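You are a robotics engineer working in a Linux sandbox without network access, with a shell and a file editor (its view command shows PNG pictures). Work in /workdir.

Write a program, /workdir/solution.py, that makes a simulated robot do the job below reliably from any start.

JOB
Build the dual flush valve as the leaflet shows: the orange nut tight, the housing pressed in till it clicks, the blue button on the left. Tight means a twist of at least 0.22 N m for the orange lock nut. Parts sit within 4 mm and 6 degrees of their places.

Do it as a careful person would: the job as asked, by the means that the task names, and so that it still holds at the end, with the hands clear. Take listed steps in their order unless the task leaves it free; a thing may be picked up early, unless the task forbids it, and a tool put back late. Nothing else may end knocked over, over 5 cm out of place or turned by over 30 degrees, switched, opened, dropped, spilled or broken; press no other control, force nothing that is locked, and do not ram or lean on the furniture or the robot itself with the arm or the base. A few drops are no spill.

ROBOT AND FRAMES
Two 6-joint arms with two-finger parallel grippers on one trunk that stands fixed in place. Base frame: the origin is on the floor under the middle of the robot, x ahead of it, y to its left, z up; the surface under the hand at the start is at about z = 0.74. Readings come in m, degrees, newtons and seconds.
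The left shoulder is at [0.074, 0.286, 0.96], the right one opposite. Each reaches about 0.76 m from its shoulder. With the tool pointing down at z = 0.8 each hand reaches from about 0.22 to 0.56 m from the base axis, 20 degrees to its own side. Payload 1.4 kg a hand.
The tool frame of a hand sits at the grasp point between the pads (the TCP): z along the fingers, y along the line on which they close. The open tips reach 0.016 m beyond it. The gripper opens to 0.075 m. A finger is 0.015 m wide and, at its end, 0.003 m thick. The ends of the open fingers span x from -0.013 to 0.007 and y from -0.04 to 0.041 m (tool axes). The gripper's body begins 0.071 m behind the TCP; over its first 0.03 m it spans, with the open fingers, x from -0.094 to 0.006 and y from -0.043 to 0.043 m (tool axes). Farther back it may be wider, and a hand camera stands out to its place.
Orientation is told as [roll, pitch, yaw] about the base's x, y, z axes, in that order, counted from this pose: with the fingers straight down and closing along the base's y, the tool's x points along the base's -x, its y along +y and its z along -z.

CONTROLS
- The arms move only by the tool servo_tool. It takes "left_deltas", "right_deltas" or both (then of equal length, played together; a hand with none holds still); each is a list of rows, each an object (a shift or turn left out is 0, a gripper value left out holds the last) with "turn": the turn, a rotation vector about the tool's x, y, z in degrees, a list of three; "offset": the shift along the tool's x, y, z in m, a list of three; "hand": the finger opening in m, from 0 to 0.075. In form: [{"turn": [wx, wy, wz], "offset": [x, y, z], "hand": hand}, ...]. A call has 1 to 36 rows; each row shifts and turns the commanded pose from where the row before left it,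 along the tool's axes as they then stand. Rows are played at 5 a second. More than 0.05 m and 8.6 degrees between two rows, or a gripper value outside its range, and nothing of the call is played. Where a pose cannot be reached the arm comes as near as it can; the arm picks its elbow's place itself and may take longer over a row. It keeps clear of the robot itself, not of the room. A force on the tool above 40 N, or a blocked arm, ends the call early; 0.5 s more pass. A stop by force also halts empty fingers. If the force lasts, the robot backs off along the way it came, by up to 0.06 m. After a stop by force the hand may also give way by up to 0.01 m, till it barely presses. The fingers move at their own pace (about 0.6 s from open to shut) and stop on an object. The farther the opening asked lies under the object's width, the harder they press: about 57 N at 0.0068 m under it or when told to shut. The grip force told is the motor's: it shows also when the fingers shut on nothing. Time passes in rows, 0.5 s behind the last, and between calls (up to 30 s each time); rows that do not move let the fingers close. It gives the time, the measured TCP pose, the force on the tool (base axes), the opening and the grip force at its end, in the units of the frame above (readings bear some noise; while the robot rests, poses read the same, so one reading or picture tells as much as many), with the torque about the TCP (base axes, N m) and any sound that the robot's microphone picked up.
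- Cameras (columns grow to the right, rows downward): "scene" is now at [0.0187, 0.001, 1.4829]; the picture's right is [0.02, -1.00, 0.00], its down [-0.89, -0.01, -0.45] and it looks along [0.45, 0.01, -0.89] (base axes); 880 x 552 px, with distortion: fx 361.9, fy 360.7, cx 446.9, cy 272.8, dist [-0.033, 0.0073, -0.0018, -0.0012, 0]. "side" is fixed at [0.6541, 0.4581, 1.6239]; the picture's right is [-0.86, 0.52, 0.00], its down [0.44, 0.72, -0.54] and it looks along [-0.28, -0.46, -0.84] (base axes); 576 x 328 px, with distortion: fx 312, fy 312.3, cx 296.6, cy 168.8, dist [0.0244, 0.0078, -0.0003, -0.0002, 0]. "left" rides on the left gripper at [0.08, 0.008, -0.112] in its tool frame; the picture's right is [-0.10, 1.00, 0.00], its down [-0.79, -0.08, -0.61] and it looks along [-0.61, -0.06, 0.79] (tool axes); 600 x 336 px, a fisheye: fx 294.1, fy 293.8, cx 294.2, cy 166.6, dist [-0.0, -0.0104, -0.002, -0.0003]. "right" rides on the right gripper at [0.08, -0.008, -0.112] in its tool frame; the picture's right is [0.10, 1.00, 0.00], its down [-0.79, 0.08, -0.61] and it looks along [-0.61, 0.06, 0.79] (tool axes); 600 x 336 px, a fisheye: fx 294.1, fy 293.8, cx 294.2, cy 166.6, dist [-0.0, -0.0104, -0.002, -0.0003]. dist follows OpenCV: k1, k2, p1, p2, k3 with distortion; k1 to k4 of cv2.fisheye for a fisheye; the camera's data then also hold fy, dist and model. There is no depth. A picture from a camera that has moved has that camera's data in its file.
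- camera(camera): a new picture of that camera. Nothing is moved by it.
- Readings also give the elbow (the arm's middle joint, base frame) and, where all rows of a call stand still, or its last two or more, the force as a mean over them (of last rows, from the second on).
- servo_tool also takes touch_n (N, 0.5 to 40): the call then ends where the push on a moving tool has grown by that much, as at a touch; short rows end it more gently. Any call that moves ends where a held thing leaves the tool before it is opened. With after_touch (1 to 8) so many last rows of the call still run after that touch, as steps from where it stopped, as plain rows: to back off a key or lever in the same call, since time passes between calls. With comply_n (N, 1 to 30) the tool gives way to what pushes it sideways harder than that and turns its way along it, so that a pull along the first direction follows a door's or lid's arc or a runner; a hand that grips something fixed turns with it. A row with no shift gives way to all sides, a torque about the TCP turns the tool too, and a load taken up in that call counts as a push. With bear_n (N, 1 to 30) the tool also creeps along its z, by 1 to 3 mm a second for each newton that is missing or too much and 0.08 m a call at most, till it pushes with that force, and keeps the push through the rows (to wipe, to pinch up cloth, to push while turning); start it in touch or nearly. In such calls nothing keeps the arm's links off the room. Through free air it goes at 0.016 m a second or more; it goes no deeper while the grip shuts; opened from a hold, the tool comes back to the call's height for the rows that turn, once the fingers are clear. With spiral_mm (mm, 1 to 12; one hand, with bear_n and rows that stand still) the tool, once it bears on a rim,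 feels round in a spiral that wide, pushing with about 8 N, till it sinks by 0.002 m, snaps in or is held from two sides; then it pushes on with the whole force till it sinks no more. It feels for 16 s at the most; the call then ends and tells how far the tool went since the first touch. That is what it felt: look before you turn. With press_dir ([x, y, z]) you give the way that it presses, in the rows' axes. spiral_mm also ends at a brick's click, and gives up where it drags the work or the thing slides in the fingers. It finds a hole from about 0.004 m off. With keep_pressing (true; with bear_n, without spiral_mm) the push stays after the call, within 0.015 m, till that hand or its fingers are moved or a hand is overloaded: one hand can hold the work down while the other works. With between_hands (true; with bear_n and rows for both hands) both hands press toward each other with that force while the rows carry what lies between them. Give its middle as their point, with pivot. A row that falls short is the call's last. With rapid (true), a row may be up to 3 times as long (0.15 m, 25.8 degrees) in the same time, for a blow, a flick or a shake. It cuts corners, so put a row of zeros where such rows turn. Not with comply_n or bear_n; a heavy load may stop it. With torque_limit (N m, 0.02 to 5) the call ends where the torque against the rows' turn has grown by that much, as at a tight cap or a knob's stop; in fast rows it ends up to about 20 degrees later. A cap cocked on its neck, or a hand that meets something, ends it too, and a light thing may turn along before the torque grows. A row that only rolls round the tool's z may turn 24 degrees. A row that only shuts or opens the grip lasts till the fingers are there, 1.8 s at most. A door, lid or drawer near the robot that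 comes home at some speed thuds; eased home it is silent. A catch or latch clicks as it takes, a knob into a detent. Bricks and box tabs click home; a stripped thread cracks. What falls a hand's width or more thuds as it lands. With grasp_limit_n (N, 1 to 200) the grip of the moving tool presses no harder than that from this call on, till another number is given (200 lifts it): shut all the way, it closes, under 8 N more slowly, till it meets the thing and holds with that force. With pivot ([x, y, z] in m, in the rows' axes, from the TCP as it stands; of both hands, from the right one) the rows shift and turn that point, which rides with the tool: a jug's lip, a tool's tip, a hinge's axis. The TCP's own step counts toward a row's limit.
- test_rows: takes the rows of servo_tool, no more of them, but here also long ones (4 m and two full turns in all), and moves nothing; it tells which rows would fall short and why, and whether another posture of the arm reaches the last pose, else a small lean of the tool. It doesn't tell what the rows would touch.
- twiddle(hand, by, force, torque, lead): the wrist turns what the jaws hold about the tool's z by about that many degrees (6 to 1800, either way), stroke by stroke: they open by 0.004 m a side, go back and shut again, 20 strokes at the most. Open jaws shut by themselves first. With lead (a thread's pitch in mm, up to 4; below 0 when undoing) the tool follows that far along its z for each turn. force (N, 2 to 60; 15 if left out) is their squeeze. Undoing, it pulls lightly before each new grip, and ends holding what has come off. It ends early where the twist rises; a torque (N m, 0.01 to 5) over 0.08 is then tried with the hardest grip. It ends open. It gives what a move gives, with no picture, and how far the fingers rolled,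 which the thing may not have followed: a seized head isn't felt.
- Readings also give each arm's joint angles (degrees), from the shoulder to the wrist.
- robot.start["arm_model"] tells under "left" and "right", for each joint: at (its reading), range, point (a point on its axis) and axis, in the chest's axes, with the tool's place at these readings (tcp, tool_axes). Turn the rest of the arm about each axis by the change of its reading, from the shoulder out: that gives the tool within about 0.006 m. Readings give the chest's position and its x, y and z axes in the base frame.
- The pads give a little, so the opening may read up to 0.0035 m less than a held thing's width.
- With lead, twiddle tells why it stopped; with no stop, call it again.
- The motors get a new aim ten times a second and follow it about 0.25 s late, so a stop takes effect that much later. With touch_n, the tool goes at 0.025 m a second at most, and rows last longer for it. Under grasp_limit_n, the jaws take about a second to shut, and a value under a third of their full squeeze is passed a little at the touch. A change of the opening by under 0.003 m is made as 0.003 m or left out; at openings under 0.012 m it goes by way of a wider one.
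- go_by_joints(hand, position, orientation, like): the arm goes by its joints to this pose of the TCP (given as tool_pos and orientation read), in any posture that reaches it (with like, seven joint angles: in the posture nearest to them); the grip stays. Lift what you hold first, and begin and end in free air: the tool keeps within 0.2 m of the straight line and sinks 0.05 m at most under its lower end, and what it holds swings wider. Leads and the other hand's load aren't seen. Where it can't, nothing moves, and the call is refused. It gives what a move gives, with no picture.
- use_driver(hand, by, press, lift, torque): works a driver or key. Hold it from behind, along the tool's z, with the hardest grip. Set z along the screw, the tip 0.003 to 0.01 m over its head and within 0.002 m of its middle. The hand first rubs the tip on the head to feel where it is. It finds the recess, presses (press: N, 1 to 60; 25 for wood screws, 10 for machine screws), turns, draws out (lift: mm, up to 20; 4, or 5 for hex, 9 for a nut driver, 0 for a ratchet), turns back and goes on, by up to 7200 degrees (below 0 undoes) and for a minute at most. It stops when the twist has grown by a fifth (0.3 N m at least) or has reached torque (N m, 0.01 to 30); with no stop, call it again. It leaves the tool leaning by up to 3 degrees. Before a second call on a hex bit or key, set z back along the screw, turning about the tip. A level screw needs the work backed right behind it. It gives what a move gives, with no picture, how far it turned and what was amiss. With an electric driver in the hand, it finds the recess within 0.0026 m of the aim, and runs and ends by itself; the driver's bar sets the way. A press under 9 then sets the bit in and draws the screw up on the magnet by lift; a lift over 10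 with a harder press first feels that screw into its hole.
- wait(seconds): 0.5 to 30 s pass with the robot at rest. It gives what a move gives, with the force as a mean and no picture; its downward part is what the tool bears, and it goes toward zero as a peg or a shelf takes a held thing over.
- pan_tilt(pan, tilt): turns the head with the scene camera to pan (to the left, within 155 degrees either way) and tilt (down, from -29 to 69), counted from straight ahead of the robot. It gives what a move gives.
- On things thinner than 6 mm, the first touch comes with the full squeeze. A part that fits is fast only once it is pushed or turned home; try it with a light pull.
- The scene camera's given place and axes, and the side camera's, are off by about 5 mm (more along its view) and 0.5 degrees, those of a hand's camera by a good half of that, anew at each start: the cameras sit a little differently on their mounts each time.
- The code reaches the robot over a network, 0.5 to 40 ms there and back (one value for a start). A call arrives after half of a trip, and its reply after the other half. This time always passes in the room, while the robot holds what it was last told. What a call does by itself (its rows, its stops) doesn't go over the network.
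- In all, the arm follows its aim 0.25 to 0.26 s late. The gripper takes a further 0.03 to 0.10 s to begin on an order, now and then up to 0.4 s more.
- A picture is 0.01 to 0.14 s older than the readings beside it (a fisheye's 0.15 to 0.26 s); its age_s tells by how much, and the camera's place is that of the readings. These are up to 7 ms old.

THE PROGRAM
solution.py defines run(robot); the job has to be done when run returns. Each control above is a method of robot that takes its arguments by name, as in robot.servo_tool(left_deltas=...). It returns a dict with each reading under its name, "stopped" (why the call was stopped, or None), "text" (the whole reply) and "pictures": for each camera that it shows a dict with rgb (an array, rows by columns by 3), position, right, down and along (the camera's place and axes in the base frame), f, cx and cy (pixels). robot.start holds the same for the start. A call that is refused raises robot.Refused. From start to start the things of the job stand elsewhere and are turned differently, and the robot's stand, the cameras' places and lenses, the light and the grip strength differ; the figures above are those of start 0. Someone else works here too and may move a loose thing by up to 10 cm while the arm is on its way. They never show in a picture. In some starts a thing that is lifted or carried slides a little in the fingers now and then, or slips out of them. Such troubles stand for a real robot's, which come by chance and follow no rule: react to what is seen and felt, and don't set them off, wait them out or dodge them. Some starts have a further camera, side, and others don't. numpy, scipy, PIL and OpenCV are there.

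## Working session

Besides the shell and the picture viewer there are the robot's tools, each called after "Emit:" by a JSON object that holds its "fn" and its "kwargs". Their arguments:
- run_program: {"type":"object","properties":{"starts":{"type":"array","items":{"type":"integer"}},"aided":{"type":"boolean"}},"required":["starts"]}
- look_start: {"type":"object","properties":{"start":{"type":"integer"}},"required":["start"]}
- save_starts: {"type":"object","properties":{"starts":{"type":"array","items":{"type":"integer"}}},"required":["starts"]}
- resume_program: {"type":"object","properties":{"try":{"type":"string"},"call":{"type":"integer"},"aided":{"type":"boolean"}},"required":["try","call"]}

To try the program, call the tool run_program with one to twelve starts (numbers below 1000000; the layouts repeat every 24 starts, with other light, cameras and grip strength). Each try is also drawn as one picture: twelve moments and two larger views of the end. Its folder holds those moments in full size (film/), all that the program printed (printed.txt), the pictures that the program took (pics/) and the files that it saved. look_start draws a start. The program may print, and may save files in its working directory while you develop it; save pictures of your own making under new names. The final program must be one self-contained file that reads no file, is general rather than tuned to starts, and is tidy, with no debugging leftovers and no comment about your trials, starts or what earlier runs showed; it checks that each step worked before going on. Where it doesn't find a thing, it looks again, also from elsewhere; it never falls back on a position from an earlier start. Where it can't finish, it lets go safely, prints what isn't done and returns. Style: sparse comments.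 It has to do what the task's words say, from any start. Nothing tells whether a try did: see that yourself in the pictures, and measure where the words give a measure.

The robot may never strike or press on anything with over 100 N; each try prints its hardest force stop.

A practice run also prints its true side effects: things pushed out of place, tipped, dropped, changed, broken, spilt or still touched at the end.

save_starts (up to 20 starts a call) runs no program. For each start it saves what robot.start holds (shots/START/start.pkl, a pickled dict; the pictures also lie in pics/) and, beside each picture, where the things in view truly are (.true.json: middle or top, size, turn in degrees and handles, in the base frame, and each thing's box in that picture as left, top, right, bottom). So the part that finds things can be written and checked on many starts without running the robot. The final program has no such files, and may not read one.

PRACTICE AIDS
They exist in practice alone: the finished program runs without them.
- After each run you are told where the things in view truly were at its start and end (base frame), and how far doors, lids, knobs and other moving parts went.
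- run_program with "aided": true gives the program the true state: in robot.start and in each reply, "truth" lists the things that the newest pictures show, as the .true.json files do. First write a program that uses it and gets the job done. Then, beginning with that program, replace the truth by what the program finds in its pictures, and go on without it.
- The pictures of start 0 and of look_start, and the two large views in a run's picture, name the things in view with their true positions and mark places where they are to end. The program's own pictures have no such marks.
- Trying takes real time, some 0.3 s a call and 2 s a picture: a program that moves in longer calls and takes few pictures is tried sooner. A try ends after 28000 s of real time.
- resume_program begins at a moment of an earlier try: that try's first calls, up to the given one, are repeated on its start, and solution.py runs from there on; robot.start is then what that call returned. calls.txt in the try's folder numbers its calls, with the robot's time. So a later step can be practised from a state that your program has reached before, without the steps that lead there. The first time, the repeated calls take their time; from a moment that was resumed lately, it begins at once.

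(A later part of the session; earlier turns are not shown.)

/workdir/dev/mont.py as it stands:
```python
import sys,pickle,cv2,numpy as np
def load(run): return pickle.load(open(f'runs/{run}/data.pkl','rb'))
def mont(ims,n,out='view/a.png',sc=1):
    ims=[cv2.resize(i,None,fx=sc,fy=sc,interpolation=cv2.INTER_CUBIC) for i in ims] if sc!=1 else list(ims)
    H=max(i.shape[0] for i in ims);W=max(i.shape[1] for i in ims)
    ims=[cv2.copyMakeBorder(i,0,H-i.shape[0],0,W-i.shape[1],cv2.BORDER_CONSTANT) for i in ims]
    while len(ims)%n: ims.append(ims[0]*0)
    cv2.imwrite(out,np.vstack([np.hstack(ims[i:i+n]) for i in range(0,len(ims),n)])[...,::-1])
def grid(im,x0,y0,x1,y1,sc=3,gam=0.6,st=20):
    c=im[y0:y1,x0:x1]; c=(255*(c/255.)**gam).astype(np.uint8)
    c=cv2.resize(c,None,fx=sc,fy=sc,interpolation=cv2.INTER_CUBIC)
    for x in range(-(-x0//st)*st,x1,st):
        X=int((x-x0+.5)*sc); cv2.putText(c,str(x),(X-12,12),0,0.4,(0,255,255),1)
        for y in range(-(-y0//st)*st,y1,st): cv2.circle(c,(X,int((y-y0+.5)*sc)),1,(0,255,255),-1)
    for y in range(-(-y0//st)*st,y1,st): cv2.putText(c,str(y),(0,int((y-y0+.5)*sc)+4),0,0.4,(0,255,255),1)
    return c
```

View /workdir/view/a.png

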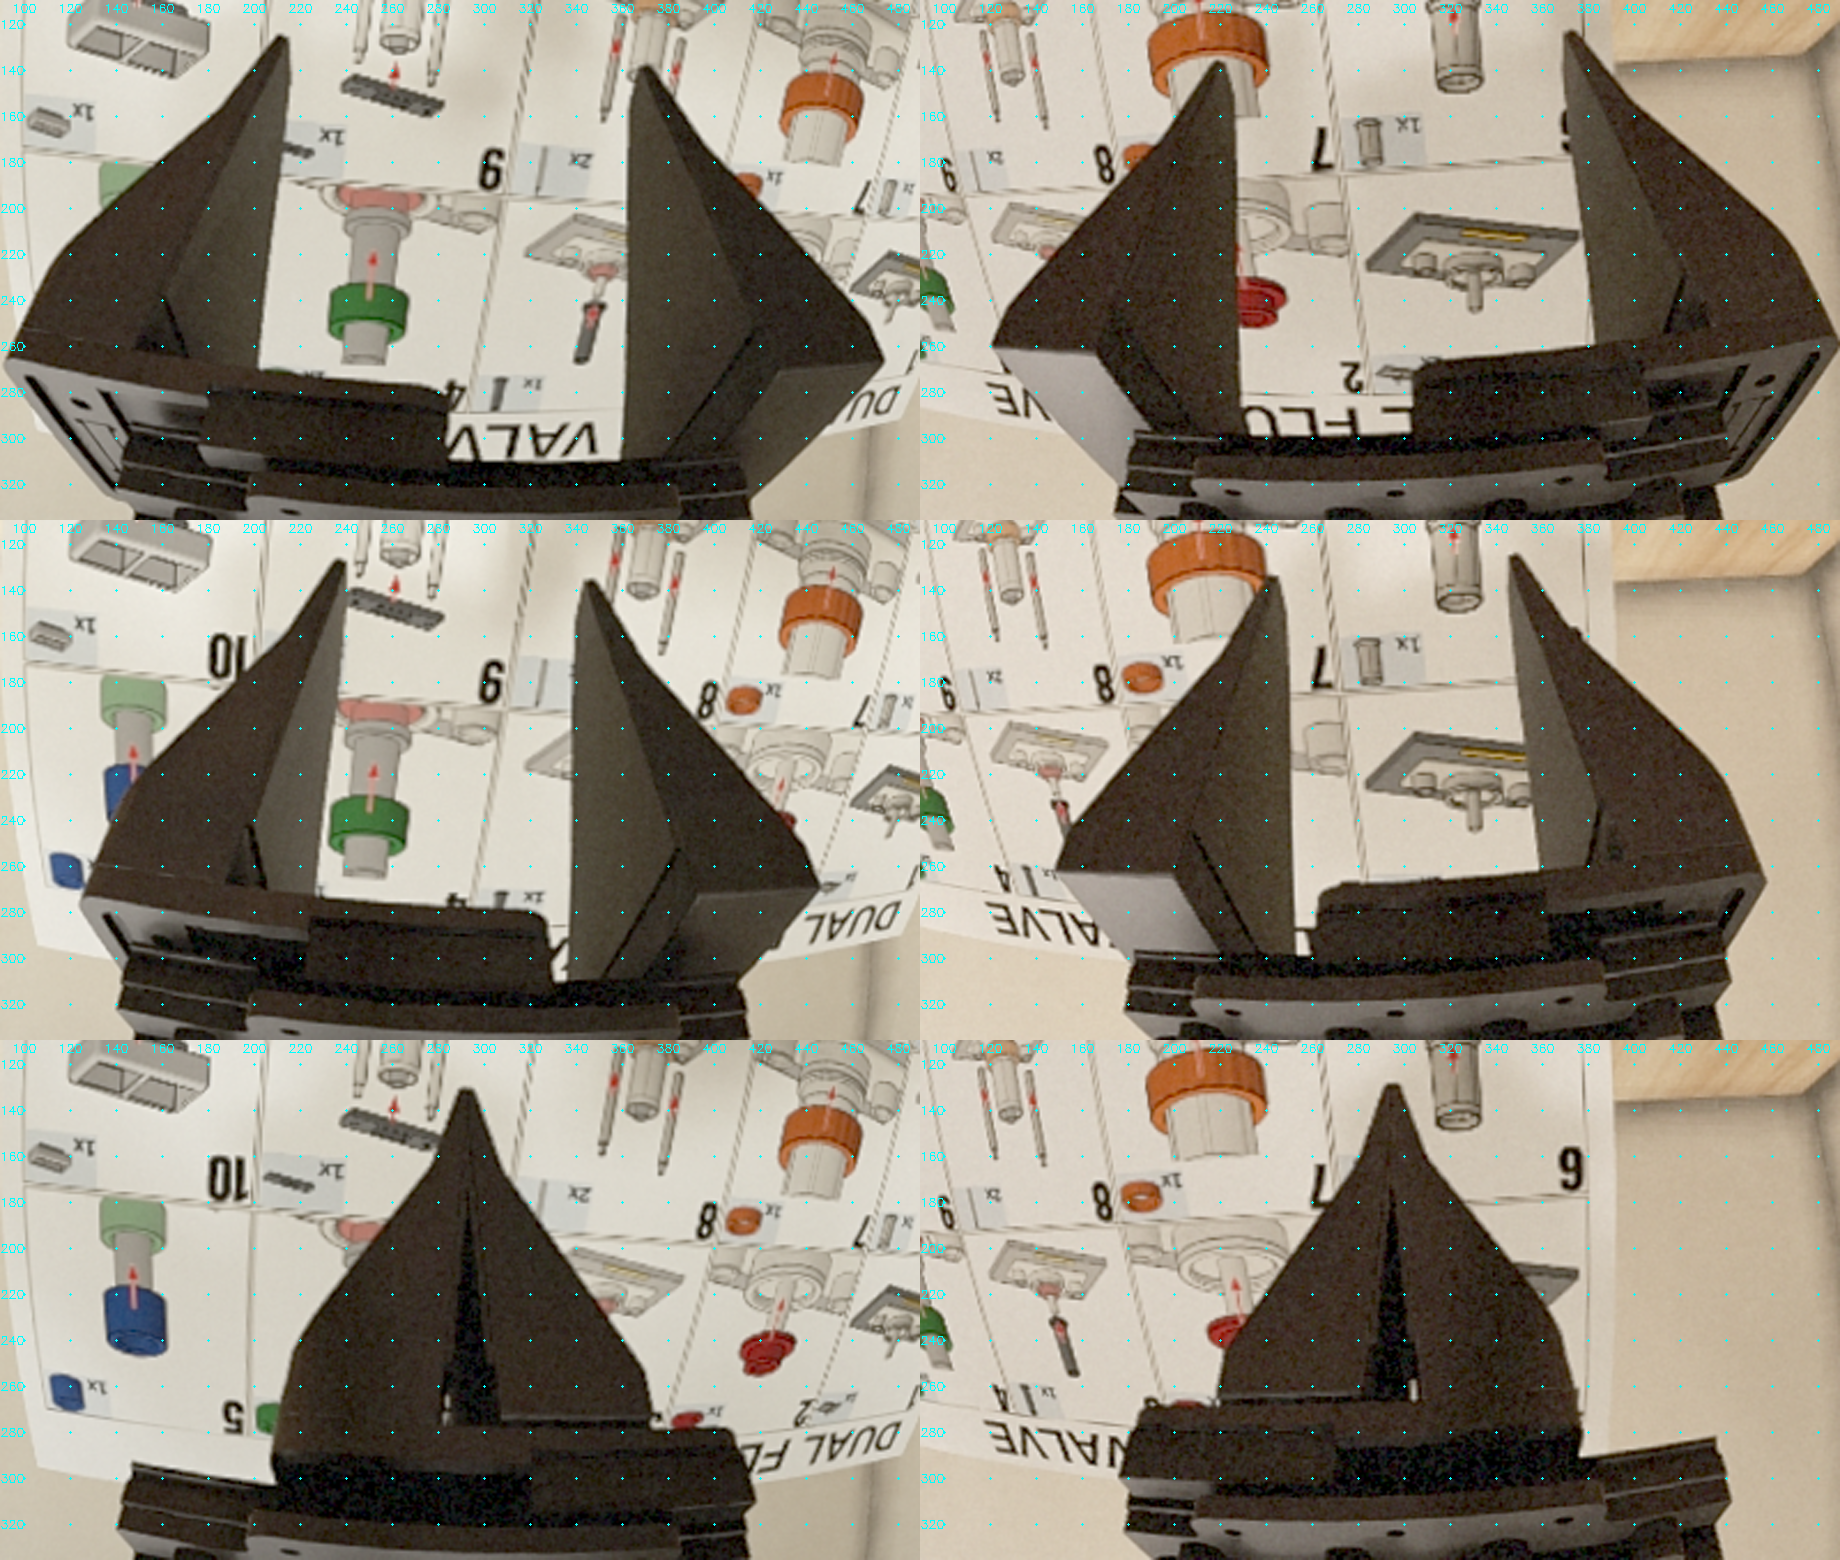

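```bash
cd /workdir; mkdir -p src; cat > src/a_geom.py <<'E'
"""Builds the dual flush valve, guided by edge models fitted to the hand cameras' pictures."""
import cv2
import numpy as np
from scipy import ndimage
from scipy.spatial.transform import Rotation

MM = 1e-3
DEG = np.pi / 180
UP = np.array([0.0, 0.0, 1.0])
HANDS = ("left", "right")
SIDE = {"left": 1, "right": -1}
DOWN = np.diag([-1.0, 1.0, -1.0])
TABLE_Z, BOARD_Z = 0.740, 0.749


class Trouble(Exception):
    """A step that did not work out."""


# ---------------------------------------------------------------- poses

def unit(v):
    return v / np.maximum(np.linalg.norm(v, axis=-1, keepdims=True), 1e-12)


def rot(v):
    angle = np.sqrt(v[0] * v[0] + v[1] * v[1] + v[2] * v[2])
    if angle < 1e-12:
        return np.eye(3)
    k = np.array([[0, -v[2], v[1]], [v[2], 0, -v[0]], [-v[1], v[0], 0]]) / angle
    return np.eye(3) + np.sin(angle) * k + (1 - np.cos(angle)) * k @ k


def rotvec(r):
    return Rotation.from_matrix(r).as_rotvec()


def pose(p=(0, 0, 0), r=None):
    t = np.eye(4)
    t[:3, 3] = p
    if r is not None:
        t[:3, :3] = r
    return t


def upright(p, yaw=0.0):
    return pose(p, rot(UP * yaw))


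def inv(t):
    return pose(-t[:3, :3].T @ t[:3, 3], t[:3, :3].T)


def apply(t, points):
    return np.asarray(points) @ t[:3, :3].T + t[:3, 3]


def nudge(t, d):
    """The pose t shifted by d[:3] and turned about its origin by d[3:], in the parent's axes."""
    return pose(t[:3, 3] + d[:3], rot(d[3:]) @ t[:3, :3])


def gap(a, b):
    """The nudge that takes b to a."""
    return np.r_[a[:3, 3] - b[:3, 3], rotvec(a[:3, :3] @ b[:3, :3].T)]


def yaw_of(t):
    return np.arctan2(t[1, 0] - t[0, 1], t[0, 0] + t[1, 1])


def lean_of(t):
    return np.arccos(np.clip(t[2, 2], -1, 1))


def wrap(angle, period=2 * np.pi):
    return (angle + period / 2) % period - period / 2


def heading(azimuth):
    return np.array([np.cos(azimuth), np.sin(azimuth), 0.0])


def attitude(azimuth, tilt):
    """Tool axes for fingers that point down, leaning by tilt toward azimuth."""
    return rot(UP * azimuth) @ rot((0, -tilt, 0)) @ DOWN


# ---------------------------------------------------------------- arm

def forward(hand, q, jacobian=False):
    s = SIDE[hand]
    steps = ((0.06, 0.3 * s, 0.96), (0.02, 0, 0), (0, 0, 0.264), (-0.06, 0, 0.245), (0, 0, 0.074), (0, 0, 0))
    axes = np.array([[0, 0, -s], [0, 1, 0], [0, 1, 0], [0, 1, 0], [-s, 0, 0], [0, 1, 0]], float)
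    p, r, points, dirs = np.zeros(3), np.eye(3), [], []
    for step, axis, angle in zip(steps, axes, q):
        p = p + r @ step
        points.append(p)
        dirs.append(r @ axis)
        r = r @ rot(axis * angle)
    t = pose(p + r @ (0.044, -0.1663 * s, 0), r @ np.array([[1, 0, 0], [0, 0, -s], [0, s, 0]]))
    if not jacobian:
        return t
    return t, np.hstack([np.cross(dirs, t[:3, 3] - np.array(points)), dirs]).T


def inverse(hand, t):
    s, upper, fore = SIDE[hand], 0.264, np.hypot(0.06, 0.245)
    x, z = t[:3, 0], t[:3, 2]
    wrist = t[:3, 3] - 0.044 * x - 0.1663 * z - (0.06, 0.3 * s, 0.96)
    azimuth = np.arctan2(wrist[1], wrist[0])
    out, across = heading(azimuth), heading(azimuth + np.pi / 2)
    link = unit(z - across * (z @ across))
    knuckle = wrist - 0.074 * link
    radius, height = knuckle @ out - 0.02, knuckle[2]
    c = (radius ** 2 + height ** 2 - upper ** 2 - fore ** 2) / (2 * upper * fore)
    if abs(c) > 1:
        return None
    bend = np.arccos(c)
    q2 = np.arctan2(radius, height) - np.arctan2(fore * np.sin(bend), upper + fore * c)
    q3 = bend + np.arctan2(0.06, 0.245)
    q4 = np.arctan2(link @ out, link[2]) % (2 * np.pi) - q2 - q3
    u = np.cross(across, link)
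    return np.array([-s * azimuth, q2, q3, q4, np.arctan2(z @ link, -s * (z @ across)),
                     s * np.arctan2(-x @ np.cross(z, u), x @ u)])


E
cat > src/b_vision.py <<'E'
# ---------------------------------------------------------------- edge models

BRIGHT = np.ones(3) / np.sqrt(3)
ANY = np.zeros(3)


class Shape:
    """Solids that hide things and edges to look for; given in mm, kept in m.

    An edge's hint is the change of colour met on crossing it outward.
    """

    def __init__(self):
        self.tubes, self.boxes, self.walls, self.edges = [], [], [], []

    def circle(self, radius, z, at=(0, 0), hint=ANY):
        a = np.linspace(0, 2 * np.pi, int(np.clip(4 * radius, 20, 64)), endpoint=False)
        out = np.c_[np.cos(a), np.sin(a), 0 * a]
        self._add(out * radius + (*at, z), np.cross(UP, out), out, hint)
        return self

    def line(self, a, b, out=UP, hint=ANY, step=2.5):
        a, b = np.array(a, float), np.array(b, float)
        n = max(2, int(np.linalg.norm(b - a) / step))
        self._add(a + (b - a) * ((np.arange(n) + 0.5) / n)[:, None], unit(b - a), np.array(out, float), hint)
        return self

    def rect(self, half_x, half_y, z, at=(0, 0), hint=ANY, step=2.5, trim=1.0):
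        for s in (-1, 1):
            x, y = at[0] + s * half_x, at[1] + s * half_y
            self.line((x, at[1] - half_y + trim, z), (x, at[1] + half_y - trim, z), (s, 0, 0), hint, step)
            self.line((at[0] - half_x + trim, y, z), (at[0] + half_x - trim, y, z), (0, s, 0), hint, step)
        return self

    def wall(self, radius, z0, z1, at=(0, 0), hint=ANY):
        n = int(np.clip((z1 - z0) / 1.5, 2, 30))
        z = z0 + (z1 - z0) * (np.arange(n) + 0.5) / n
        self.walls.append((np.array(at) * MM, radius * MM, z * MM, hint))
        return self

    def tube(self, outer, z0, z1, bore=0.0, at=(0, 0)):
        self.tubes.append(np.array([*at, bore, outer, z0, z1]) * MM)
        return self

    def box(self, half_x, half_y, z0, z1, at=(0, 0)):
        self.boxes.append(np.array([[at[0] - half_x, at[1] - half_y, z0], [at[0] + half_x, at[1] + half_y, z1]]) * MM)
        return self

    def _add(self, points, along, out, hint):
        self.edges.append(np.hstack([points * MM] + [np.broadcast_to(v, points.shape) for v in (along, out, hint)]))

    def outline(self, eye):
        """Rows of point, tangent, outward direction and hint, as seen from eye."""
        rows = list(self.edges)
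        for at, radius, z, hint in self.walls:
            to_eye = eye[:2] - at
            turn = np.arccos(min(1.0, radius / max(np.linalg.norm(to_eye), 1e-9)))
            for s in (-1, 1):
                out = heading(np.arctan2(to_eye[1], to_eye[0]) + s * turn)
                row = np.tile(np.r_[at + radius * out[:2], 0, UP, out, hint], (len(z), 1))
                row[:, 2] = z
                rows.append(row)
        return np.vstack(rows)

    def hides(self, eye, points, grow):
        """Which points lie behind this shape's solids, these grown by so much."""
        ray = points - eye
        ray = np.where(np.abs(ray) < 1e-9, 1e-9, ray)
        hidden = np.zeros(len(points), bool)
        for low, high in self.boxes:
            a, b = (low - grow - eye) / ray, (high + grow - eye) / ray
            hidden |= np.maximum(np.minimum(a, b).max(1), 0) < np.minimum(np.maximum(a, b).min(1), 1)
        for x, y, bore, outer, z0, z1 in self.tubes:
            a, b = (z0 - grow - eye[2]) / ray[:, 2], (z1 + grow - eye[2]) / ray[:, 2]
            t0, t1 = np.maximum(np.minimum(a, b), 0), np.minimum(np.maximum(a, b), 1)
            start, flat = eye[:2] - (x, y), ray[:, :2]
            nearest = np.clip(-(flat @ start) / (flat ** 2).sum(1), t0, np.maximum(t0, t1))
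            r = [np.linalg.norm(start + flat * t[:, None], axis=1) for t in (nearest, t0, t1)]
            hidden |= (t0 < t1) & (r[0] < outer + grow) & (np.maximum(r[1], r[2]) > bore - grow)
        return hidden


class Picture:
    def __init__(self, data):
        self.data = data
        self.rgb = cv2.GaussianBlur(np.asarray(data["rgb"], np.float32), (0, 0), 0.5)
        self.focal = np.array([data["f"], data.get("fy", data["f"])])
        self.centre = np.array([data["cx"], data["cy"]])
        self.dist = np.array(data.get("dist", np.zeros(5)), float)
        self.fisheye = data.get("model") == "fisheye"
        u, _, vt = np.linalg.svd(np.array([data["right"], data["down"], data["along"]], float).T)
        self.told = pose(data["position"], u @ vt)
        self.camera = self.told
        self.free = np.zeros(self.rgb.shape[:2], np.uint8)
        self.free[3:-3, 3:-3] = 1
        if self.fisheye:
            v, u = np.indices(self.free.shape)
            self.free[np.hypot(u - self.centre[0], v - self.centre[1]) > 0.99 * data["f"]] = 0

    def project(self, points):
        k = self.dist
        r = np.maximum(np.hypot(points[..., 0], points[..., 1]), 1e-9)
        if self.fisheye:
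            a = np.arctan2(r, points[..., 2])
            b = np.minimum(a * a, 2.5)
            flat = points[..., :2] * (a * (1 + b * (k[0] + b * (k[1] + b * (k[2] + b * k[3])))) / r)[..., None]
        else:
            x, y = (points[..., i] / np.maximum(points[..., 2], 1e-3) for i in (0, 1))
            b = np.minimum(x * x + y * y, 3.0)
            g = 1 + b * (k[0] + b * (k[1] + b * k[4]))
            flat = np.stack([x * g + 2 * k[2] * x * y + k[3] * (b + 2 * x * x),
                             y * g + 2 * k[3] * x * y + k[2] * (b + 2 * y * y)], -1)
        return flat * self.focal + self.centre

    def rays(self, pixels):
        pixels = np.asarray(pixels, float).reshape(-1, 1, 2)
        k = np.array([[self.focal[0], 0, self.centre[0]], [0, self.focal[1], self.centre[1]], [0, 0, 1]])
        flat = (cv2.fisheye if self.fisheye else cv2).undistortPoints(pixels, k, self.dist).reshape(-1, 2)
        return unit(np.c_[flat, np.ones(len(flat))])

    def shows(self, pixels, mask=None):
        mask = self.free if mask is None else mask
        u = np.clip(np.rint(pixels[..., 0]), 0, mask.shape[1] - 1).astype(int)
        v = np.clip(np.rint(pixels[..., 1]), 0, mask.shape[0] - 1).astype(int)
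        return mask[v, u] > 0

    def colours(self, pixels):
        flat = pixels.reshape(-1, 2).astype(np.float32)
        grid = np.resize(flat, (len(flat) // 256 + 1, 256, 2))
        values = cv2.remap(self.rgb, grid[..., 0], grid[..., 1], cv2.INTER_CUBIC, borderMode=cv2.BORDER_REPLICATE)
        return values.reshape(-1, 3)[:len(flat)].reshape(*pixels.shape[:-1], 3)


class Term:
    """A shape in a picture; place(x) is its pose in the camera's frame for the unknowns x."""

    def __init__(self, picture, shape, place, screens=(), mask=None, weight=1.0):
        self.picture, self.shape, self.place = picture, shape, place
        self.screens, self.mask, self.weight = screens, mask, weight

    def sample(self, x):
        t = self.place(x)
        eye = inv(t)[:3, 3]
        rows = self.shape.outline(eye)
        points = apply(t, rows[:, :3])
        pixels = self.picture.project(points)
        keep = self.picture.shows(pixels, self.mask) & (points[:, 2] > 0.01)
        keep &= ~self.shape.hides(eye, rows[:, :3], -0.25 * MM)
        for shape, place, grow in self.screens:
            back = inv(place(x))
            keep[keep] = ~shape.hides(back[:3, 3], apply(back, points[keep]), grow)
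        rows, pixels = rows[keep], pixels[keep]
        along, out = (self.picture.project(apply(t, rows[:, :3] + 1e-4 * rows[:, i:i + 3])) - pixels for i in (3, 6))
        normal = unit(along)[:, ::-1] * (1, -1)
        normal *= np.where((normal * out).sum(1) < 0, -1, 1)[:, None]
        self.points, self.hints, self.pixels, self.normal = rows[:, :3], rows[:, 9:], pixels, normal
        return len(rows)

    def slopes(self, x, basis):
        """How far each sample moves along its normal for each column of basis, in pixels."""
        moved = np.array([apply(self.place(x + 0.01 * b), self.points) for b in basis.T])
        return ((self.picture.project(moved) - self.pixels) * self.normal).sum(2).T / 0.01

    def peaks(self, reach):
        """For each half pixel along the normals: where the best edge near it lies, and its strength."""
        s = np.arange(-2 * reach - 2, 2 * reach + 3) / 2
        line = self.pixels[:, None] + self.normal[:, None] * s[:, None]
        along = (self.normal[:, ::-1] * (1, -1))[:, None]
        colour = sum(self.picture.colours(line + along * k) for k in (-1.2, 0, 1.2)) / 3
        slope = colour[:, 2:] - colour[:, :-2]
        size = np.where(self.hints.any(1)[:, None], np.einsum("nsc,nc->ns", slope, self.hints),
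                        np.linalg.norm(slope, axis=2))
        before, here, after = size[:, :-2], size[:, 1:-1], size[:, 2:]
        floor = 3.0 + 0.03 * colour[:, 2:-2].mean(2)
        peak = (here >= before) & (here > after) & (here > floor) & self.picture.shows(line[:, 2:-2], self.mask)
        spot = s[2:-2] + 0.25 * np.clip((before - after) / np.minimum(before - 2 * here + after, -1e-6), -1, 1)
        strength = np.where(peak, (here - floor) / (np.maximum(here, floor) + floor), 0)
        return spot, strength


def nearest_edges(spot, strength, width):
    """Tables over the half pixels: the edge that draws most there, and how strongly."""
    grid = (np.arange(spot.shape[1]) - spot.shape[1] // 2) / 2
    order = np.argsort(-strength, axis=1)[:, :10]
    spot, strength = np.take_along_axis(spot, order, 1), np.take_along_axis(strength, order, 1)
    draw = strength[:, None] / (1 + ((spot[:, None] - grid[:, None]) / width) ** 2)
    best = draw.argmax(2)
    return np.take_along_axis(spot, best, 1), np.take_along_axis(strength, best, 1)


class Fit:
    """Finds the unknowns that lay the terms' edges on those of their pictures.

    The prior has mean 0 and the covariance spread @ spread.T; a vector means its diagonal.
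    """

    NOISE = 1.2

    def __init__(self, terms, spread, tries=150, start=None):
        self.terms = terms
        self.basis = np.diag(spread)[:, np.asarray(spread) > 0] if np.ndim(spread) == 1 else spread
        self.z = np.zeros(self.basis.shape[1]) if start is None else np.linalg.lstsq(self.basis, start, None)[0]
        self.info = np.eye(len(self.z))
        self.support = self.score = 0.0
        self.counts, self.supports = [0] * len(terms), [0.0] * len(terms)
        if tries:
            self._round(None, (4.0, 2.0, 1.0), tries)
        for reach, widths in ((5, (1.5, 1.0)), (3, (0.8,)), (3, (0.7,))):
            self._round(reach, widths, 1)
        self.x = self.basis @ self.z
        self.cov = self.basis @ np.linalg.inv(self.info) @ self.basis.T

    def _round(self, reach, widths, tries):
        x = self.basis @ self.z
        self.counts = [term.sample(x) for term in self.terms]
        live = [term for term, n in zip(self.terms, self.counts) if n]
        if not live:
            return
        slopes = np.vstack([term.slopes(x, self.basis) for term in live])
        weight = np.concatenate([np.full(len(term.pixels), term.weight) for term in live]) / self.NOISE ** 2
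        if reach is None:
            reach = int(np.clip(2.5 * np.percentile(np.linalg.norm(slopes, axis=1), 85) + 3, 4, 45))
        spot, strength = (np.vstack(part) for part in zip(*(term.peaks(reach) for term in live)))
        steps = np.random.default_rng(0).normal(size=(tries, len(self.z))) * np.linspace(0, 1.3, tries)[:, None]
        rows = np.arange(len(slopes))
        for width in widths:
            where, power = nearest_edges(spot, strength, width)
            for turn in range(6):
                shift = steps @ slopes.T
                index = np.clip(np.rint(2 * shift).astype(int) + 2 * reach, 0, 4 * reach)
                miss = where[rows, index] - shift
                near = 1 / (1 + (miss / width) ** 2)
                draw = power[rows, index] * near
                if turn == 5:
                    break
                w = draw * near * weight
                info = (slopes.T * w[:, None]) @ slopes + np.eye(len(self.z))
                pull = (w * miss) @ slopes - steps - self.z
                steps = steps + np.linalg.solve(info, pull[..., None])[..., 0]
            gain = draw @ weight * max(width, 1.0) ** 2 - ((steps + self.z) ** 2).sum(1)
            order = np.argsort(-gain)
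            steps = steps[order[:max(1, len(steps) // 2)]]
        best = order[0]
        self.z, self.info, self.score = self.z + steps[0], info[best], gain[best]
        self.support = draw[best].mean()
        self.miss, self.draw = miss[best], draw[best]
        self.supports = [d.mean() if len(d) else 0.0 for d in np.split(draw[best], np.cumsum(self.counts)[:-1])]


E
cat > dev/vis.py <<'E'
import sys,glob,pickle,json,time
sys.path.append('/workdir/dev')
from mont import *
for _f in sorted(glob.glob('/workdir/src/[a-z]_*.py')): exec(compile(open(_f).read(),_f,'exec'))
np.set_printoptions(precision=2,suppress=True,linewidth=200)
def draw(terms,x,sc=3,crop=None,gam=0.7):
    pic=terms[0].picture
    im=(255*(np.asarray(pic.data['rgb'])/255.)**gam).astype(np.uint8)
    im=cv2.resize(im,None,fx=sc,fy=sc,interpolation=cv2.INTER_CUBIC)
    for k,t in enumerate(terms):
        if not t.sample(x): continue
        for u,v in t.pixels: cv2.circle(im,(int(((u+.5)*sc-.5)*16),int(((v+.5)*sc-.5)*16)),int(9 if sc>2 else 6),[(0,255,255),(255,0,255),(255,255,0),(0,255,0)][k%4],-1,cv2.LINE_AA,4)
    if crop is not None:
        u,v,w,h=crop; u=int(np.clip(u-w//2,0,im.shape[1]/sc-w)*sc); v=int(np.clip(v-h//2,0,im.shape[0]/sc-h)*sc)
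        im=im[v:v+int(h*sc),u:u+int(w*sc)]
    return im
def read_pose(r,h): return pose(r[h+'_tool_pos'],Rotation.from_euler('xyz',r[h+'_orientation'],degrees=True).as_matrix()@DOWN)
E
cat > /tmp/t.py <<'E'
exec(open('dev/vis.py').read())
d=load('006_start9');S=d['shots']
for i in (0,3,8,21,24,30):
    s=S[i];p=Picture(s['pic']);print(s['cam'],(inv(read_pose(s['read'],s['cam']))@p.told)[:3].ravel()*1000)
# triangulate finger outline by opening
for h,ids in (('left',(3,4,5,6)),('right',(24,25,26,27))):
    for i in ids:
        s=S[i];p=Picture(s['pic']);M=inv(read_pose(s['read'],h))@p.told
        w=s['read'][h+'_grip_width']/2
        print(h,w,p.project(apply(inv(M),[[0.007,w,0.016],[0.007,-w,0.016],[0,w,0.016],[-0.005,w,0.016]])).ravel())
E
python3 /tmp/t.py
```

```text
left [ -96.21 -786.52 -610.03   79.19  995.36  -75.8   -59.26    7.46    0.37 -612.9   790.16 -111.06]
left [ -96.52 -786.74 -609.69   79.73  995.33  -76.47  -58.89    7.71   -0.3  -612.52  790.45 -110.96]
left [ -96.57 -786.93 -609.44   79.62  995.33  -76.37  -59.1     7.61   -0.03 -612.29  790.63 -111.2 ]
right [  98.94 -787.05 -608.91   80.04  995.09   78.17   60.64   -7.99   -0.13 -611.92  790.92 -110.88]
right [  98.41 -786.79 -609.33   79.86  995.15   77.54   60.6    -8.14   -0.43 -612.34  790.6  -111.11]
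right [  98.25 -786.63 -609.55   80.47  995.16   77.77   60.04   -7.98    0.18 -612.5   790.47 -111.17]
left 0.0375 [367.39 121.05 220.26 133.4  366.88 132.91 366.48 141.03]
left 0.02505 [343.12 122.77 243.64 131.21 343.21 134.68 343.24 142.84]
left 0.0125 [318.08 124.47 268.08 128.68 318.79 136.38 319.26 144.53]
left 0.0 [293.28 127.45 293.28 127.45 294.63 139.24 295.54 147.31]
right 0.0375 [368.33 133.7  221.45 121.16 365.25 144.91 363.1  152.6 ]
right 0.02505 [344.28 132.1  245.29 123.68 341.73 143.5  339.96 151.32]
right 0.0125 [319.92 129.9  270.19 125.68 317.95 141.5  316.58 149.44]
right 0.0 [295.17 127.49 295.17 127.49 293.8  139.23 292.87 147.27]
```

```bash
cd /workdir; cat > /tmp/t.py <<'E'
exec(open('dev/vis.py').read())
d=load('006_start9');S=d['shots']
def contour(p,v,lo,hi,rise):
    g=p.rgb[v,lo:hi].mean(1); g=cv2.GaussianBlur(p.rgb,(0,0),.6)[v,lo:hi].mean(1)
    dark=g<55
    idx=np.where(dark[:-1]&~dark[1:] if rise else ~dark[:-1]&dark[1:])[0]
    return idx+lo+0.5
for h,ids in (('right',(24,25,26,27)),):
    for i in ids:
        s=S[i];p=Picture(s['pic']);M=inv(read_pose(s['read'],h))@p.told
        w=s['read'][h+'_grip_width']/2
        dark=(p.rgb.mean(2)<60).astype(np.uint8); dark=cv2.morphologyEx(dark,cv2.MORPH_OPEN,np.ones((3,3)))
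        n,lab=cv2.connectedComponents(dark); m=lab==lab[325,290]
        print('w',w)
        for v in range(130,290,15):
            e=np.where(np.diff(m[v].astype(int))!=0)[0]+.5
            if len(e) not in(2,4): continue
            r=p.rays([(u,v) for u in e])@M[:3,:3].T; o=M[:3,3]
            out=[]
            for k in (0,-1):
                P=o+r[k]*(0.006-o[0])/r[k,0]; out+=[(abs(P[1])-w)*1e3,P[2]*1e3]
            if len(e)==4:
                for k,sg in((1,-1),(2,1)):
                    P=o+r[k]*(sg*w-o[1])/r[k,1]; out+=[P[0]*1e3,P[2]*1e3]
            print(v,np.round(out,1))
E
python3 /tmp/t.py
```

```text
w 0.0375
130 [6.4 8.2 1.5 8.8]
145 [ 8.2 -5.1  3.3  7.5  2.4  1.3  0.2 15.6]
160 [ 11.2 -16.8   5.3  -4.7  -2.2  -4.4  -7.1  12.2]
175 [ 15.3 -27.3   7.8 -15.5 -28.6  16.7 -13.3   7.1]
190 [ 19.6 -36.8  15.7 -24.7 -11.9 -14.4 -18.1   0.5]
205 [ 22.9 -45.4  15.8 -33.8 -15.6 -20.4 -22.7  -6. ]
220 [ 25.4 -53.3  19.4 -42.  -19.1 -26.5 -27.  -12.6]
235 [ 25.9 -60.3  22.5 -49.8 -22.2 -32.7 -31.1 -19.2]
250 [ 25.8 -66.7  25.7 -57.3 -26.6 -37.7 -36.3 -24.9]
265 [ 25.5 -72.7  25.5 -64.2 -29.2 -44.  -40.  -31.6]
w 0.02505
130 [ 5.6 10.7  2.2 11.2]
145 [   7.8   -2.8    4.5    6.4 -125.8  195.5   -0.8   15.8]
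160 [  9.9 -14.4   5.7  -5.7   0.9  -6.3  -8.4  12.8]
175 [ 15.8 -25.1   8.7 -16.1  -4.8 -10.  -14.4   7.6]
190 [ 18.1 -34.2  12.5 -25.4 -12.7 -11.4 -18.7   0.5]
205 [ 21.4 -42.7  16.4 -33.8 -10.8 -23.2 -22.6  -6.5]
235 [ 27.3 -57.7  23.1 -49.1 -15.5 -36.1 -29.9 -20.3]
250 [ 25.8 -63.7  25.8 -56.2 -19.7 -40.8 -33.2 -27.2]
265 [ 25.8 -69.6  26.1 -62.8 -21.2 -47.3 -38.1 -32.8]
280 [  13.6  -72.6   21.2  -68.5  163.9 -159.9  -41.   -39.7]
w 0.0125
130 [ 5.  12.7  2.1 13.1]
145 [ 13.2  -1.7   3.9   4.3  19.1 -19.6  -4.1  18.8]
160 [  8.9 -12.6   5.9  -7.3  18.5 -28.2 -10.1  13.5]
175 [ 13.1 -23.1   9.  -17.5  13.5 -30.6 -16.    8.1]
190 [ 16.9 -32.4  12.7 -26.4   8.7 -33.2 -21.7   2.7]
205 [ 20.4 -40.7  16.1 -34.6   9.5 -41.7 -24.6  -5.6]
220 [ 23.3 -48.3  19.3 -42.1   5.5 -44.9 -27.2 -13.5]
235 [  25.3  -55.2   22.4  -49.2 -142.3   67.1  -29.7  -21.2]
265 [ 25.8 -67.1  25.9 -62.1   5.8 -63.4 -34.  -35.8]
280 [ 25.6 -72.4  22.6 -67.8]
w 0.0
145 [  25.7   -1.9    2.5    2.   160.1 -230.1 -147.2  231.9]
160 [  7.1 -11.    4.9  -9.4]
175 [ 10.7 -21.4   7.8 -19.2]
190 [ 14.9 -30.8  11.7 -27.9]
205 [ 18.  -39.   15.1 -35.8]
220 [ 21.2 -46.5  18.  -43. ]
235 [ 23.5 -53.3  21.  -49.7]
250 [ 24.7 -59.5  23.5 -56. ]
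265 [ 24.9 -65.1  24.1 -62.  -58.8 -20.6 -49.7 -26.5]
280 [ 26.1 -70.5  35.3 -68. ]
```

```bash
cd /workdir; cat >> dev/vis.py <<'E'
class DimTerm(Term):
    def __init__(s,pic,make,place,cols,dcols,**k):
        Term.__init__(s,pic,None,place,**k); s.make=make; s.cols=cols; s.dcols=dcols
    def sample(s,x):
        s.shape=s.make(x); n=Term.sample(s,x); s.eye=inv(s.place(x))[:3,3]
        if n:
            o=s.shape.outline(s.eye)[:,:3]; s.n=len(o); s.idx=np.linalg.norm(s.points[:,None]-o[None],axis=2).argmin(1)
        return n
    def slopes(s,x,basis):
        J=np.zeros((len(s.points),basis.shape[1]))
        for j,b in enumerate(basis.T):
            i=np.flatnonzero(b)[0]
            if i in s.dcols:
                for e in (1e-3,-1e-3):
                    o=s.make(x+e*b).outline(s.eye)
                    if len(o)==s.n: break
                P=apply(s.place(x+e*b),o[s.idx,:3])
            elif i in s.cols: e=1e-3; P=apply(s.place(x+e*b),s.points)
            else: continue
            J[:,j]=((s.picture.project(P)-s.pixels)*s.normal).sum(1)/e
        return J
def mount0(h):
    s=SIDE[h]; u,_,vt=np.linalg.svd(np.array([[-.0974*s,-.7868,-.6095],[.9953,-.077*s,-.0598*s],[0,-.6124,.7906]]))
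    return pose([.0799,.0079*s,-.1111],u@vt)
E
cat > dev/fit_finger.py <<'E'
exec(open('dev/vis.py').read())
ZS=[15,7,-1,-10,-20,-29,-37,-45,-53]; TH=np.array([2.6,3.7,5,6.5,10,13.5,17,20,23.3]); XN=6.
ZI=[14,8,2,-8,-19,-30]; XI=np.array([-1,-5,-9,-16,-23,-30.])
def make(d,w):
    sh=Shape(); th=TH+d[:9]; xi=XI+d[9:15]; xn=XN+d[15]+d[16]*(np.array(ZS)-16)/-70
    for s in(-1,1):
        for i in range(8): sh.line((xn[i],s*(w+th[i]),ZS[i]),(xn[i+1],s*(w+th[i+1]),ZS[i+1]),(0,s,0),BRIGHT,2.)
        if w>5:
          for i in range(5): sh.line((xi[i],s*(w+d[17]+d[18]*(16-ZI[i])/50),ZI[i]),(xi[i+1],s*(w+d[17]+d[18]*(16-ZI[i+1])/50),ZI[i+1]),(0,-s,0),BRIGHT,2.)
        for k in range(2): sh.line((xn[0]+d[19],s*(w+.6+.1*k),16),(xn[0]+d[19],s*(w+1.9+.1*k),16),(1,0,1),BRIGHT,2.)
    return sh
groups=[]
for s in range(24):
    d=pickle.load(open(f'shots/{s}/start.pkl','rb'))
    for h in HANDS: groups.append((h,[(d['pictures'][h],d[h+'_grip_width'])]))
S=load('006_start9')['shots']
groups[18]=('left',[(S[i]['pic'],S[i]['read']['left_grip_width']) for i in (3,4,5,6,7,8,9)])
groups[19]=('right',[(S[i]['pic'],S[i]['read']['right_grip_width']) for i in (24,25,26,27,28,37,38)])
N=20; sp=np.r_[[2]*9,[3]*6,1,3,.5,1,2,np.tile([3*MM]*3+[.3*DEG]*3,48)]
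x=np.zeros(len(sp)); terms=[]
for g,(h,ps) in enumerate(groups):
    c=N+6*g; ts=[]
    for data,w in ps:
        p=Picture(data)
        ts.append(Term(p,make(np.zeros(N),w*500),lambda x,h=h:inv(nudge(mount0(h),x))))
        terms.append(DimTerm(p,lambda x,w=w:make(x[:N],w*500),lambda x,h=h,c=c:inv(nudge(mount0(h),x[c:c+6])),range(c,c+6),range(N)))
    x[c:c+6]=Fit(ts,sp[c:c+6]).x
for it in range(2):
    f=Fit(terms,sp,0,x); x=f.x
    print(TH+x[:9],XI+x[9:15],x[15:N],f.support,np.median(abs(f.miss)))
M=x[N:].reshape(-1,6)/([MM]*3+[DEG]*3); print(M[0::2].mean(0),M[1::2].mean(0),M.std(0)); print(np.sqrt(np.diag(f.cov))[N:N+6]/([MM]*3+[DEG]*3)); print(M[18:20])
print(np.round(f.supports,2))
mont([draw([terms[i]],x,2,(294,200,330,170)) for i in (0,1,3,20,21,26)],2)
E
time python3 dev/fit_finger.py
```

```text
[ 2.43  3.92  5.14  6.47  9.7  13.42 16.47 19.64 22.53] [ -0.3   -9.4  -15.68 -23.81 -32.36 -41.14] [ 0.7   1.55 -0.61  1.88 -0.84] 0.6928745243965536 0.17003645716590363
[ 2.83  4.15  5.46  6.77 10.3  13.97 17.06 20.26 23.09] [ -2.75  -9.85 -16.59 -24.54 -33.34 -42.18] [ 0.65  1.37 -0.51  2.01 -0.33] 0.7122649114083299 0.14967709573083973
[ 1.24  0.65 -0.8  -0.06 -0.01  0.02] [ 0.4   0.25  0.22 -0.09  0.02 -0.01] [2.54 1.59 2.76 0.13 0.08 0.07]
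[0.57 0.74 0.72 0.21 0.23 0.25]
[[ 0.58 -0.82  0.22 -0.01 -0.09  0.13]
 [-1.24  0.63  4.92 -0.46  0.   -0.09]]
[0.51 0.68 0.69 0.76 0.72 0.68 0.7  0.73 0.7  0.72 0.53 0.75 0.67 0.74 0.69 0.72 0.63 0.75 0.81 0.82 0.68 0.21 0.82 0.82 0.83 0.85 0.81 0.64 0.19 0.85 0.85 0.86 0.68 0.79 0.63 0.76 0.58 0.76 0.64
 0.76 0.61 0.76 0.7  0.8  0.68 0.71 0.66 0.73 0.66 0.77 0.79 0.73 0.67 0.77 0.75 0.73 0.72 0.66 0.69 0.7 ]
real	0m10.547s
user	0m11.871s
sys	0m0.328s
```

View /workdir/view/a.png

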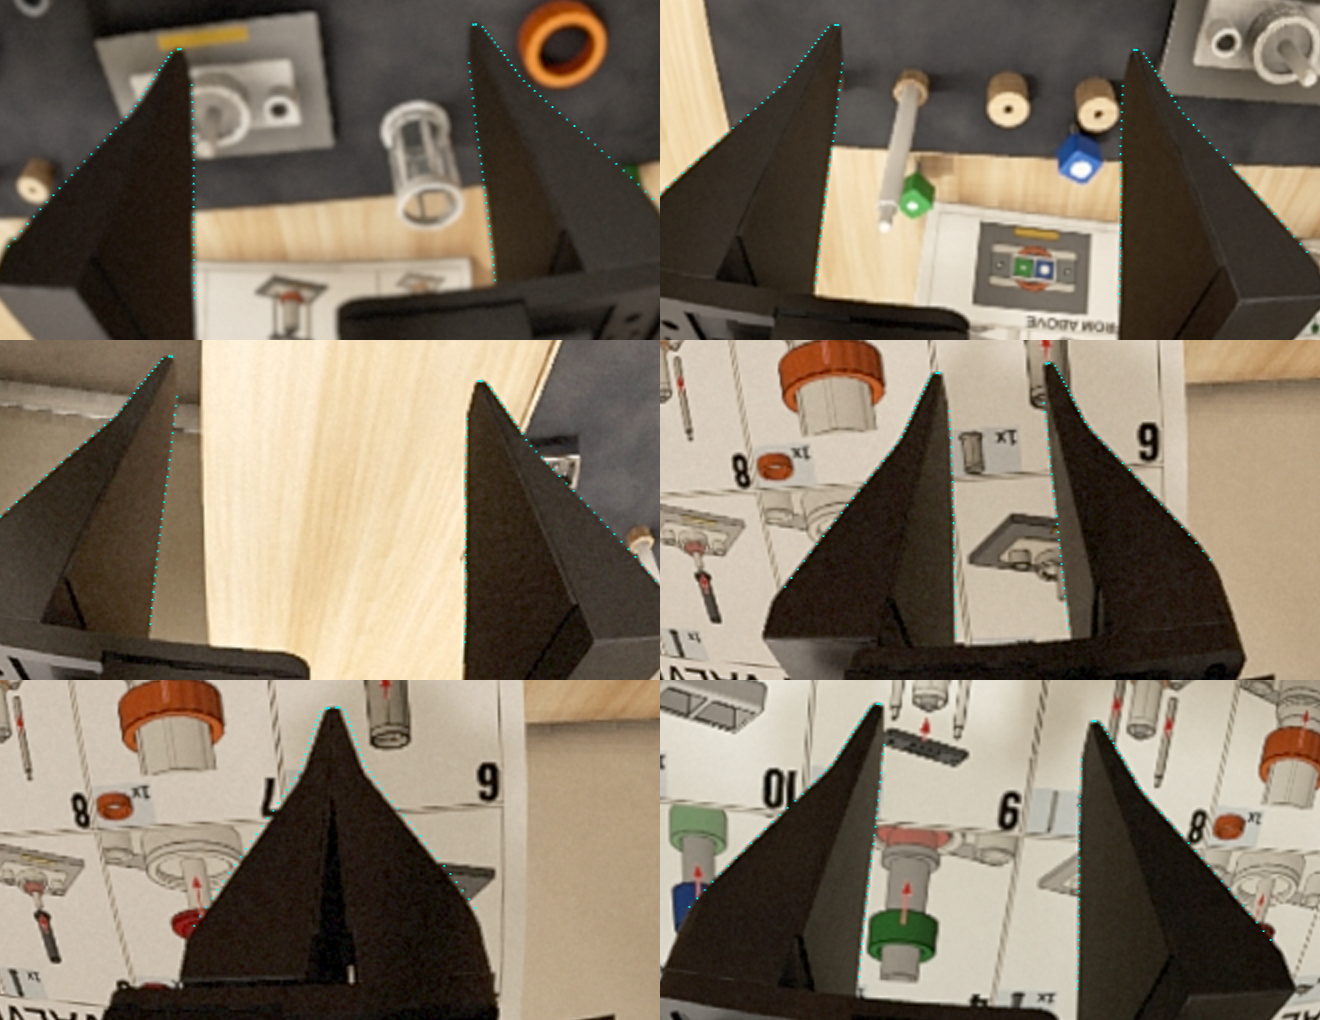

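```bash
cd /workdir; sed -i 's/(3,4,5,6,7,8,9)/(3,4,5,7,8,9)/; s/(24,25,26,27,28,37,38)/(24,25,26,28,37,38)/; s/range(2):\n    f/range(3):\n    f/; s/^for it in range(2)/for it in range(5)/' dev/fit_finger.py; python3 dev/fit_finger.py | head -10; python3 -c "
import sys;sys.path.append('dev')
from mont import *
d=load('006_start9');S=d['shots'];d=load('004_start9');T=d['shots']
mont([grid(S[19]['pic']['rgb'],180,0,440,150,3.5,0.8),grid(T[-1]['pic']['rgb'],150,0,410,150,3.5,0.8),grid(T[-3]['pic']['rgb'],170,0,430,170,3.5,0.8),grid(T[-4]['pic']['rgb'],170,0,440,170,3.5,0.8)],2)
"
```

```text
[ 2.6   4.09  5.41  6.79 10.27 14.06 17.22 20.47 23.45] [ -0.11  -9.5  -15.9  -24.21 -32.98 -41.96] [ 0.6   0.89 -0.59  2.09 -0.74] 0.7060479395542264 0.15834046675461788
[ 2.87  4.23  5.59  6.96 10.64 14.35 17.53 20.76 23.77] [ -2.74  -9.93 -16.72 -24.76 -33.68 -42.64] [ 0.64  0.91 -0.51  2.12 -0.27] 0.7233632268445662 0.140150403974854
[ 2.89  4.24  5.6   6.97 10.66 14.37 17.55 20.78 23.78] [ -2.79  -9.93 -16.73 -24.76 -33.69 -42.65] [ 0.64  0.9  -0.51  2.12 -0.25] 0.7231911310737417 0.14096775970506387
[ 2.9   4.25  5.6   6.97 10.66 14.37 17.54 20.78 23.76] [ -2.78  -9.92 -16.73 -24.76 -33.69 -42.64] [ 0.63  0.92 -0.51  2.12 -0.24] 0.7232608854924781 0.14074465635151656
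[ 2.89  4.24  5.6   6.97 10.66 14.37 17.55 20.79 23.79] [ -2.78  -9.93 -16.73 -24.75 -33.68 -42.63] [ 0.64  0.9  -0.52  2.12 -0.25] 0.7232547167293354 0.14055874323094353
[ 1.27  0.69 -0.75 -0.04 -0.01  0.02] [ 0.42  0.22  0.26 -0.1   0.02 -0.01] [2.55 1.59 2.77 0.13 0.08 0.08]
[0.57 0.75 0.72 0.21 0.23 0.25]
[[ 0.61 -0.7   0.28  0.03 -0.09  0.15]
 [-1.24  0.55  4.89 -0.49  0.03 -0.11]]
[0.51 0.68 0.69 0.75 0.72 0.67 0.7  0.73 0.7  0.71 0.53 0.75 0.68 0.74 0.69 0.72 0.63 0.74 0.81 0.82 0.74 0.81 0.83 0.83 0.85 0.81 0.71 0.85 0.85 0.86 0.68 0.79 0.64 0.76 0.59 0.76 0.64 0.75 0.62
```

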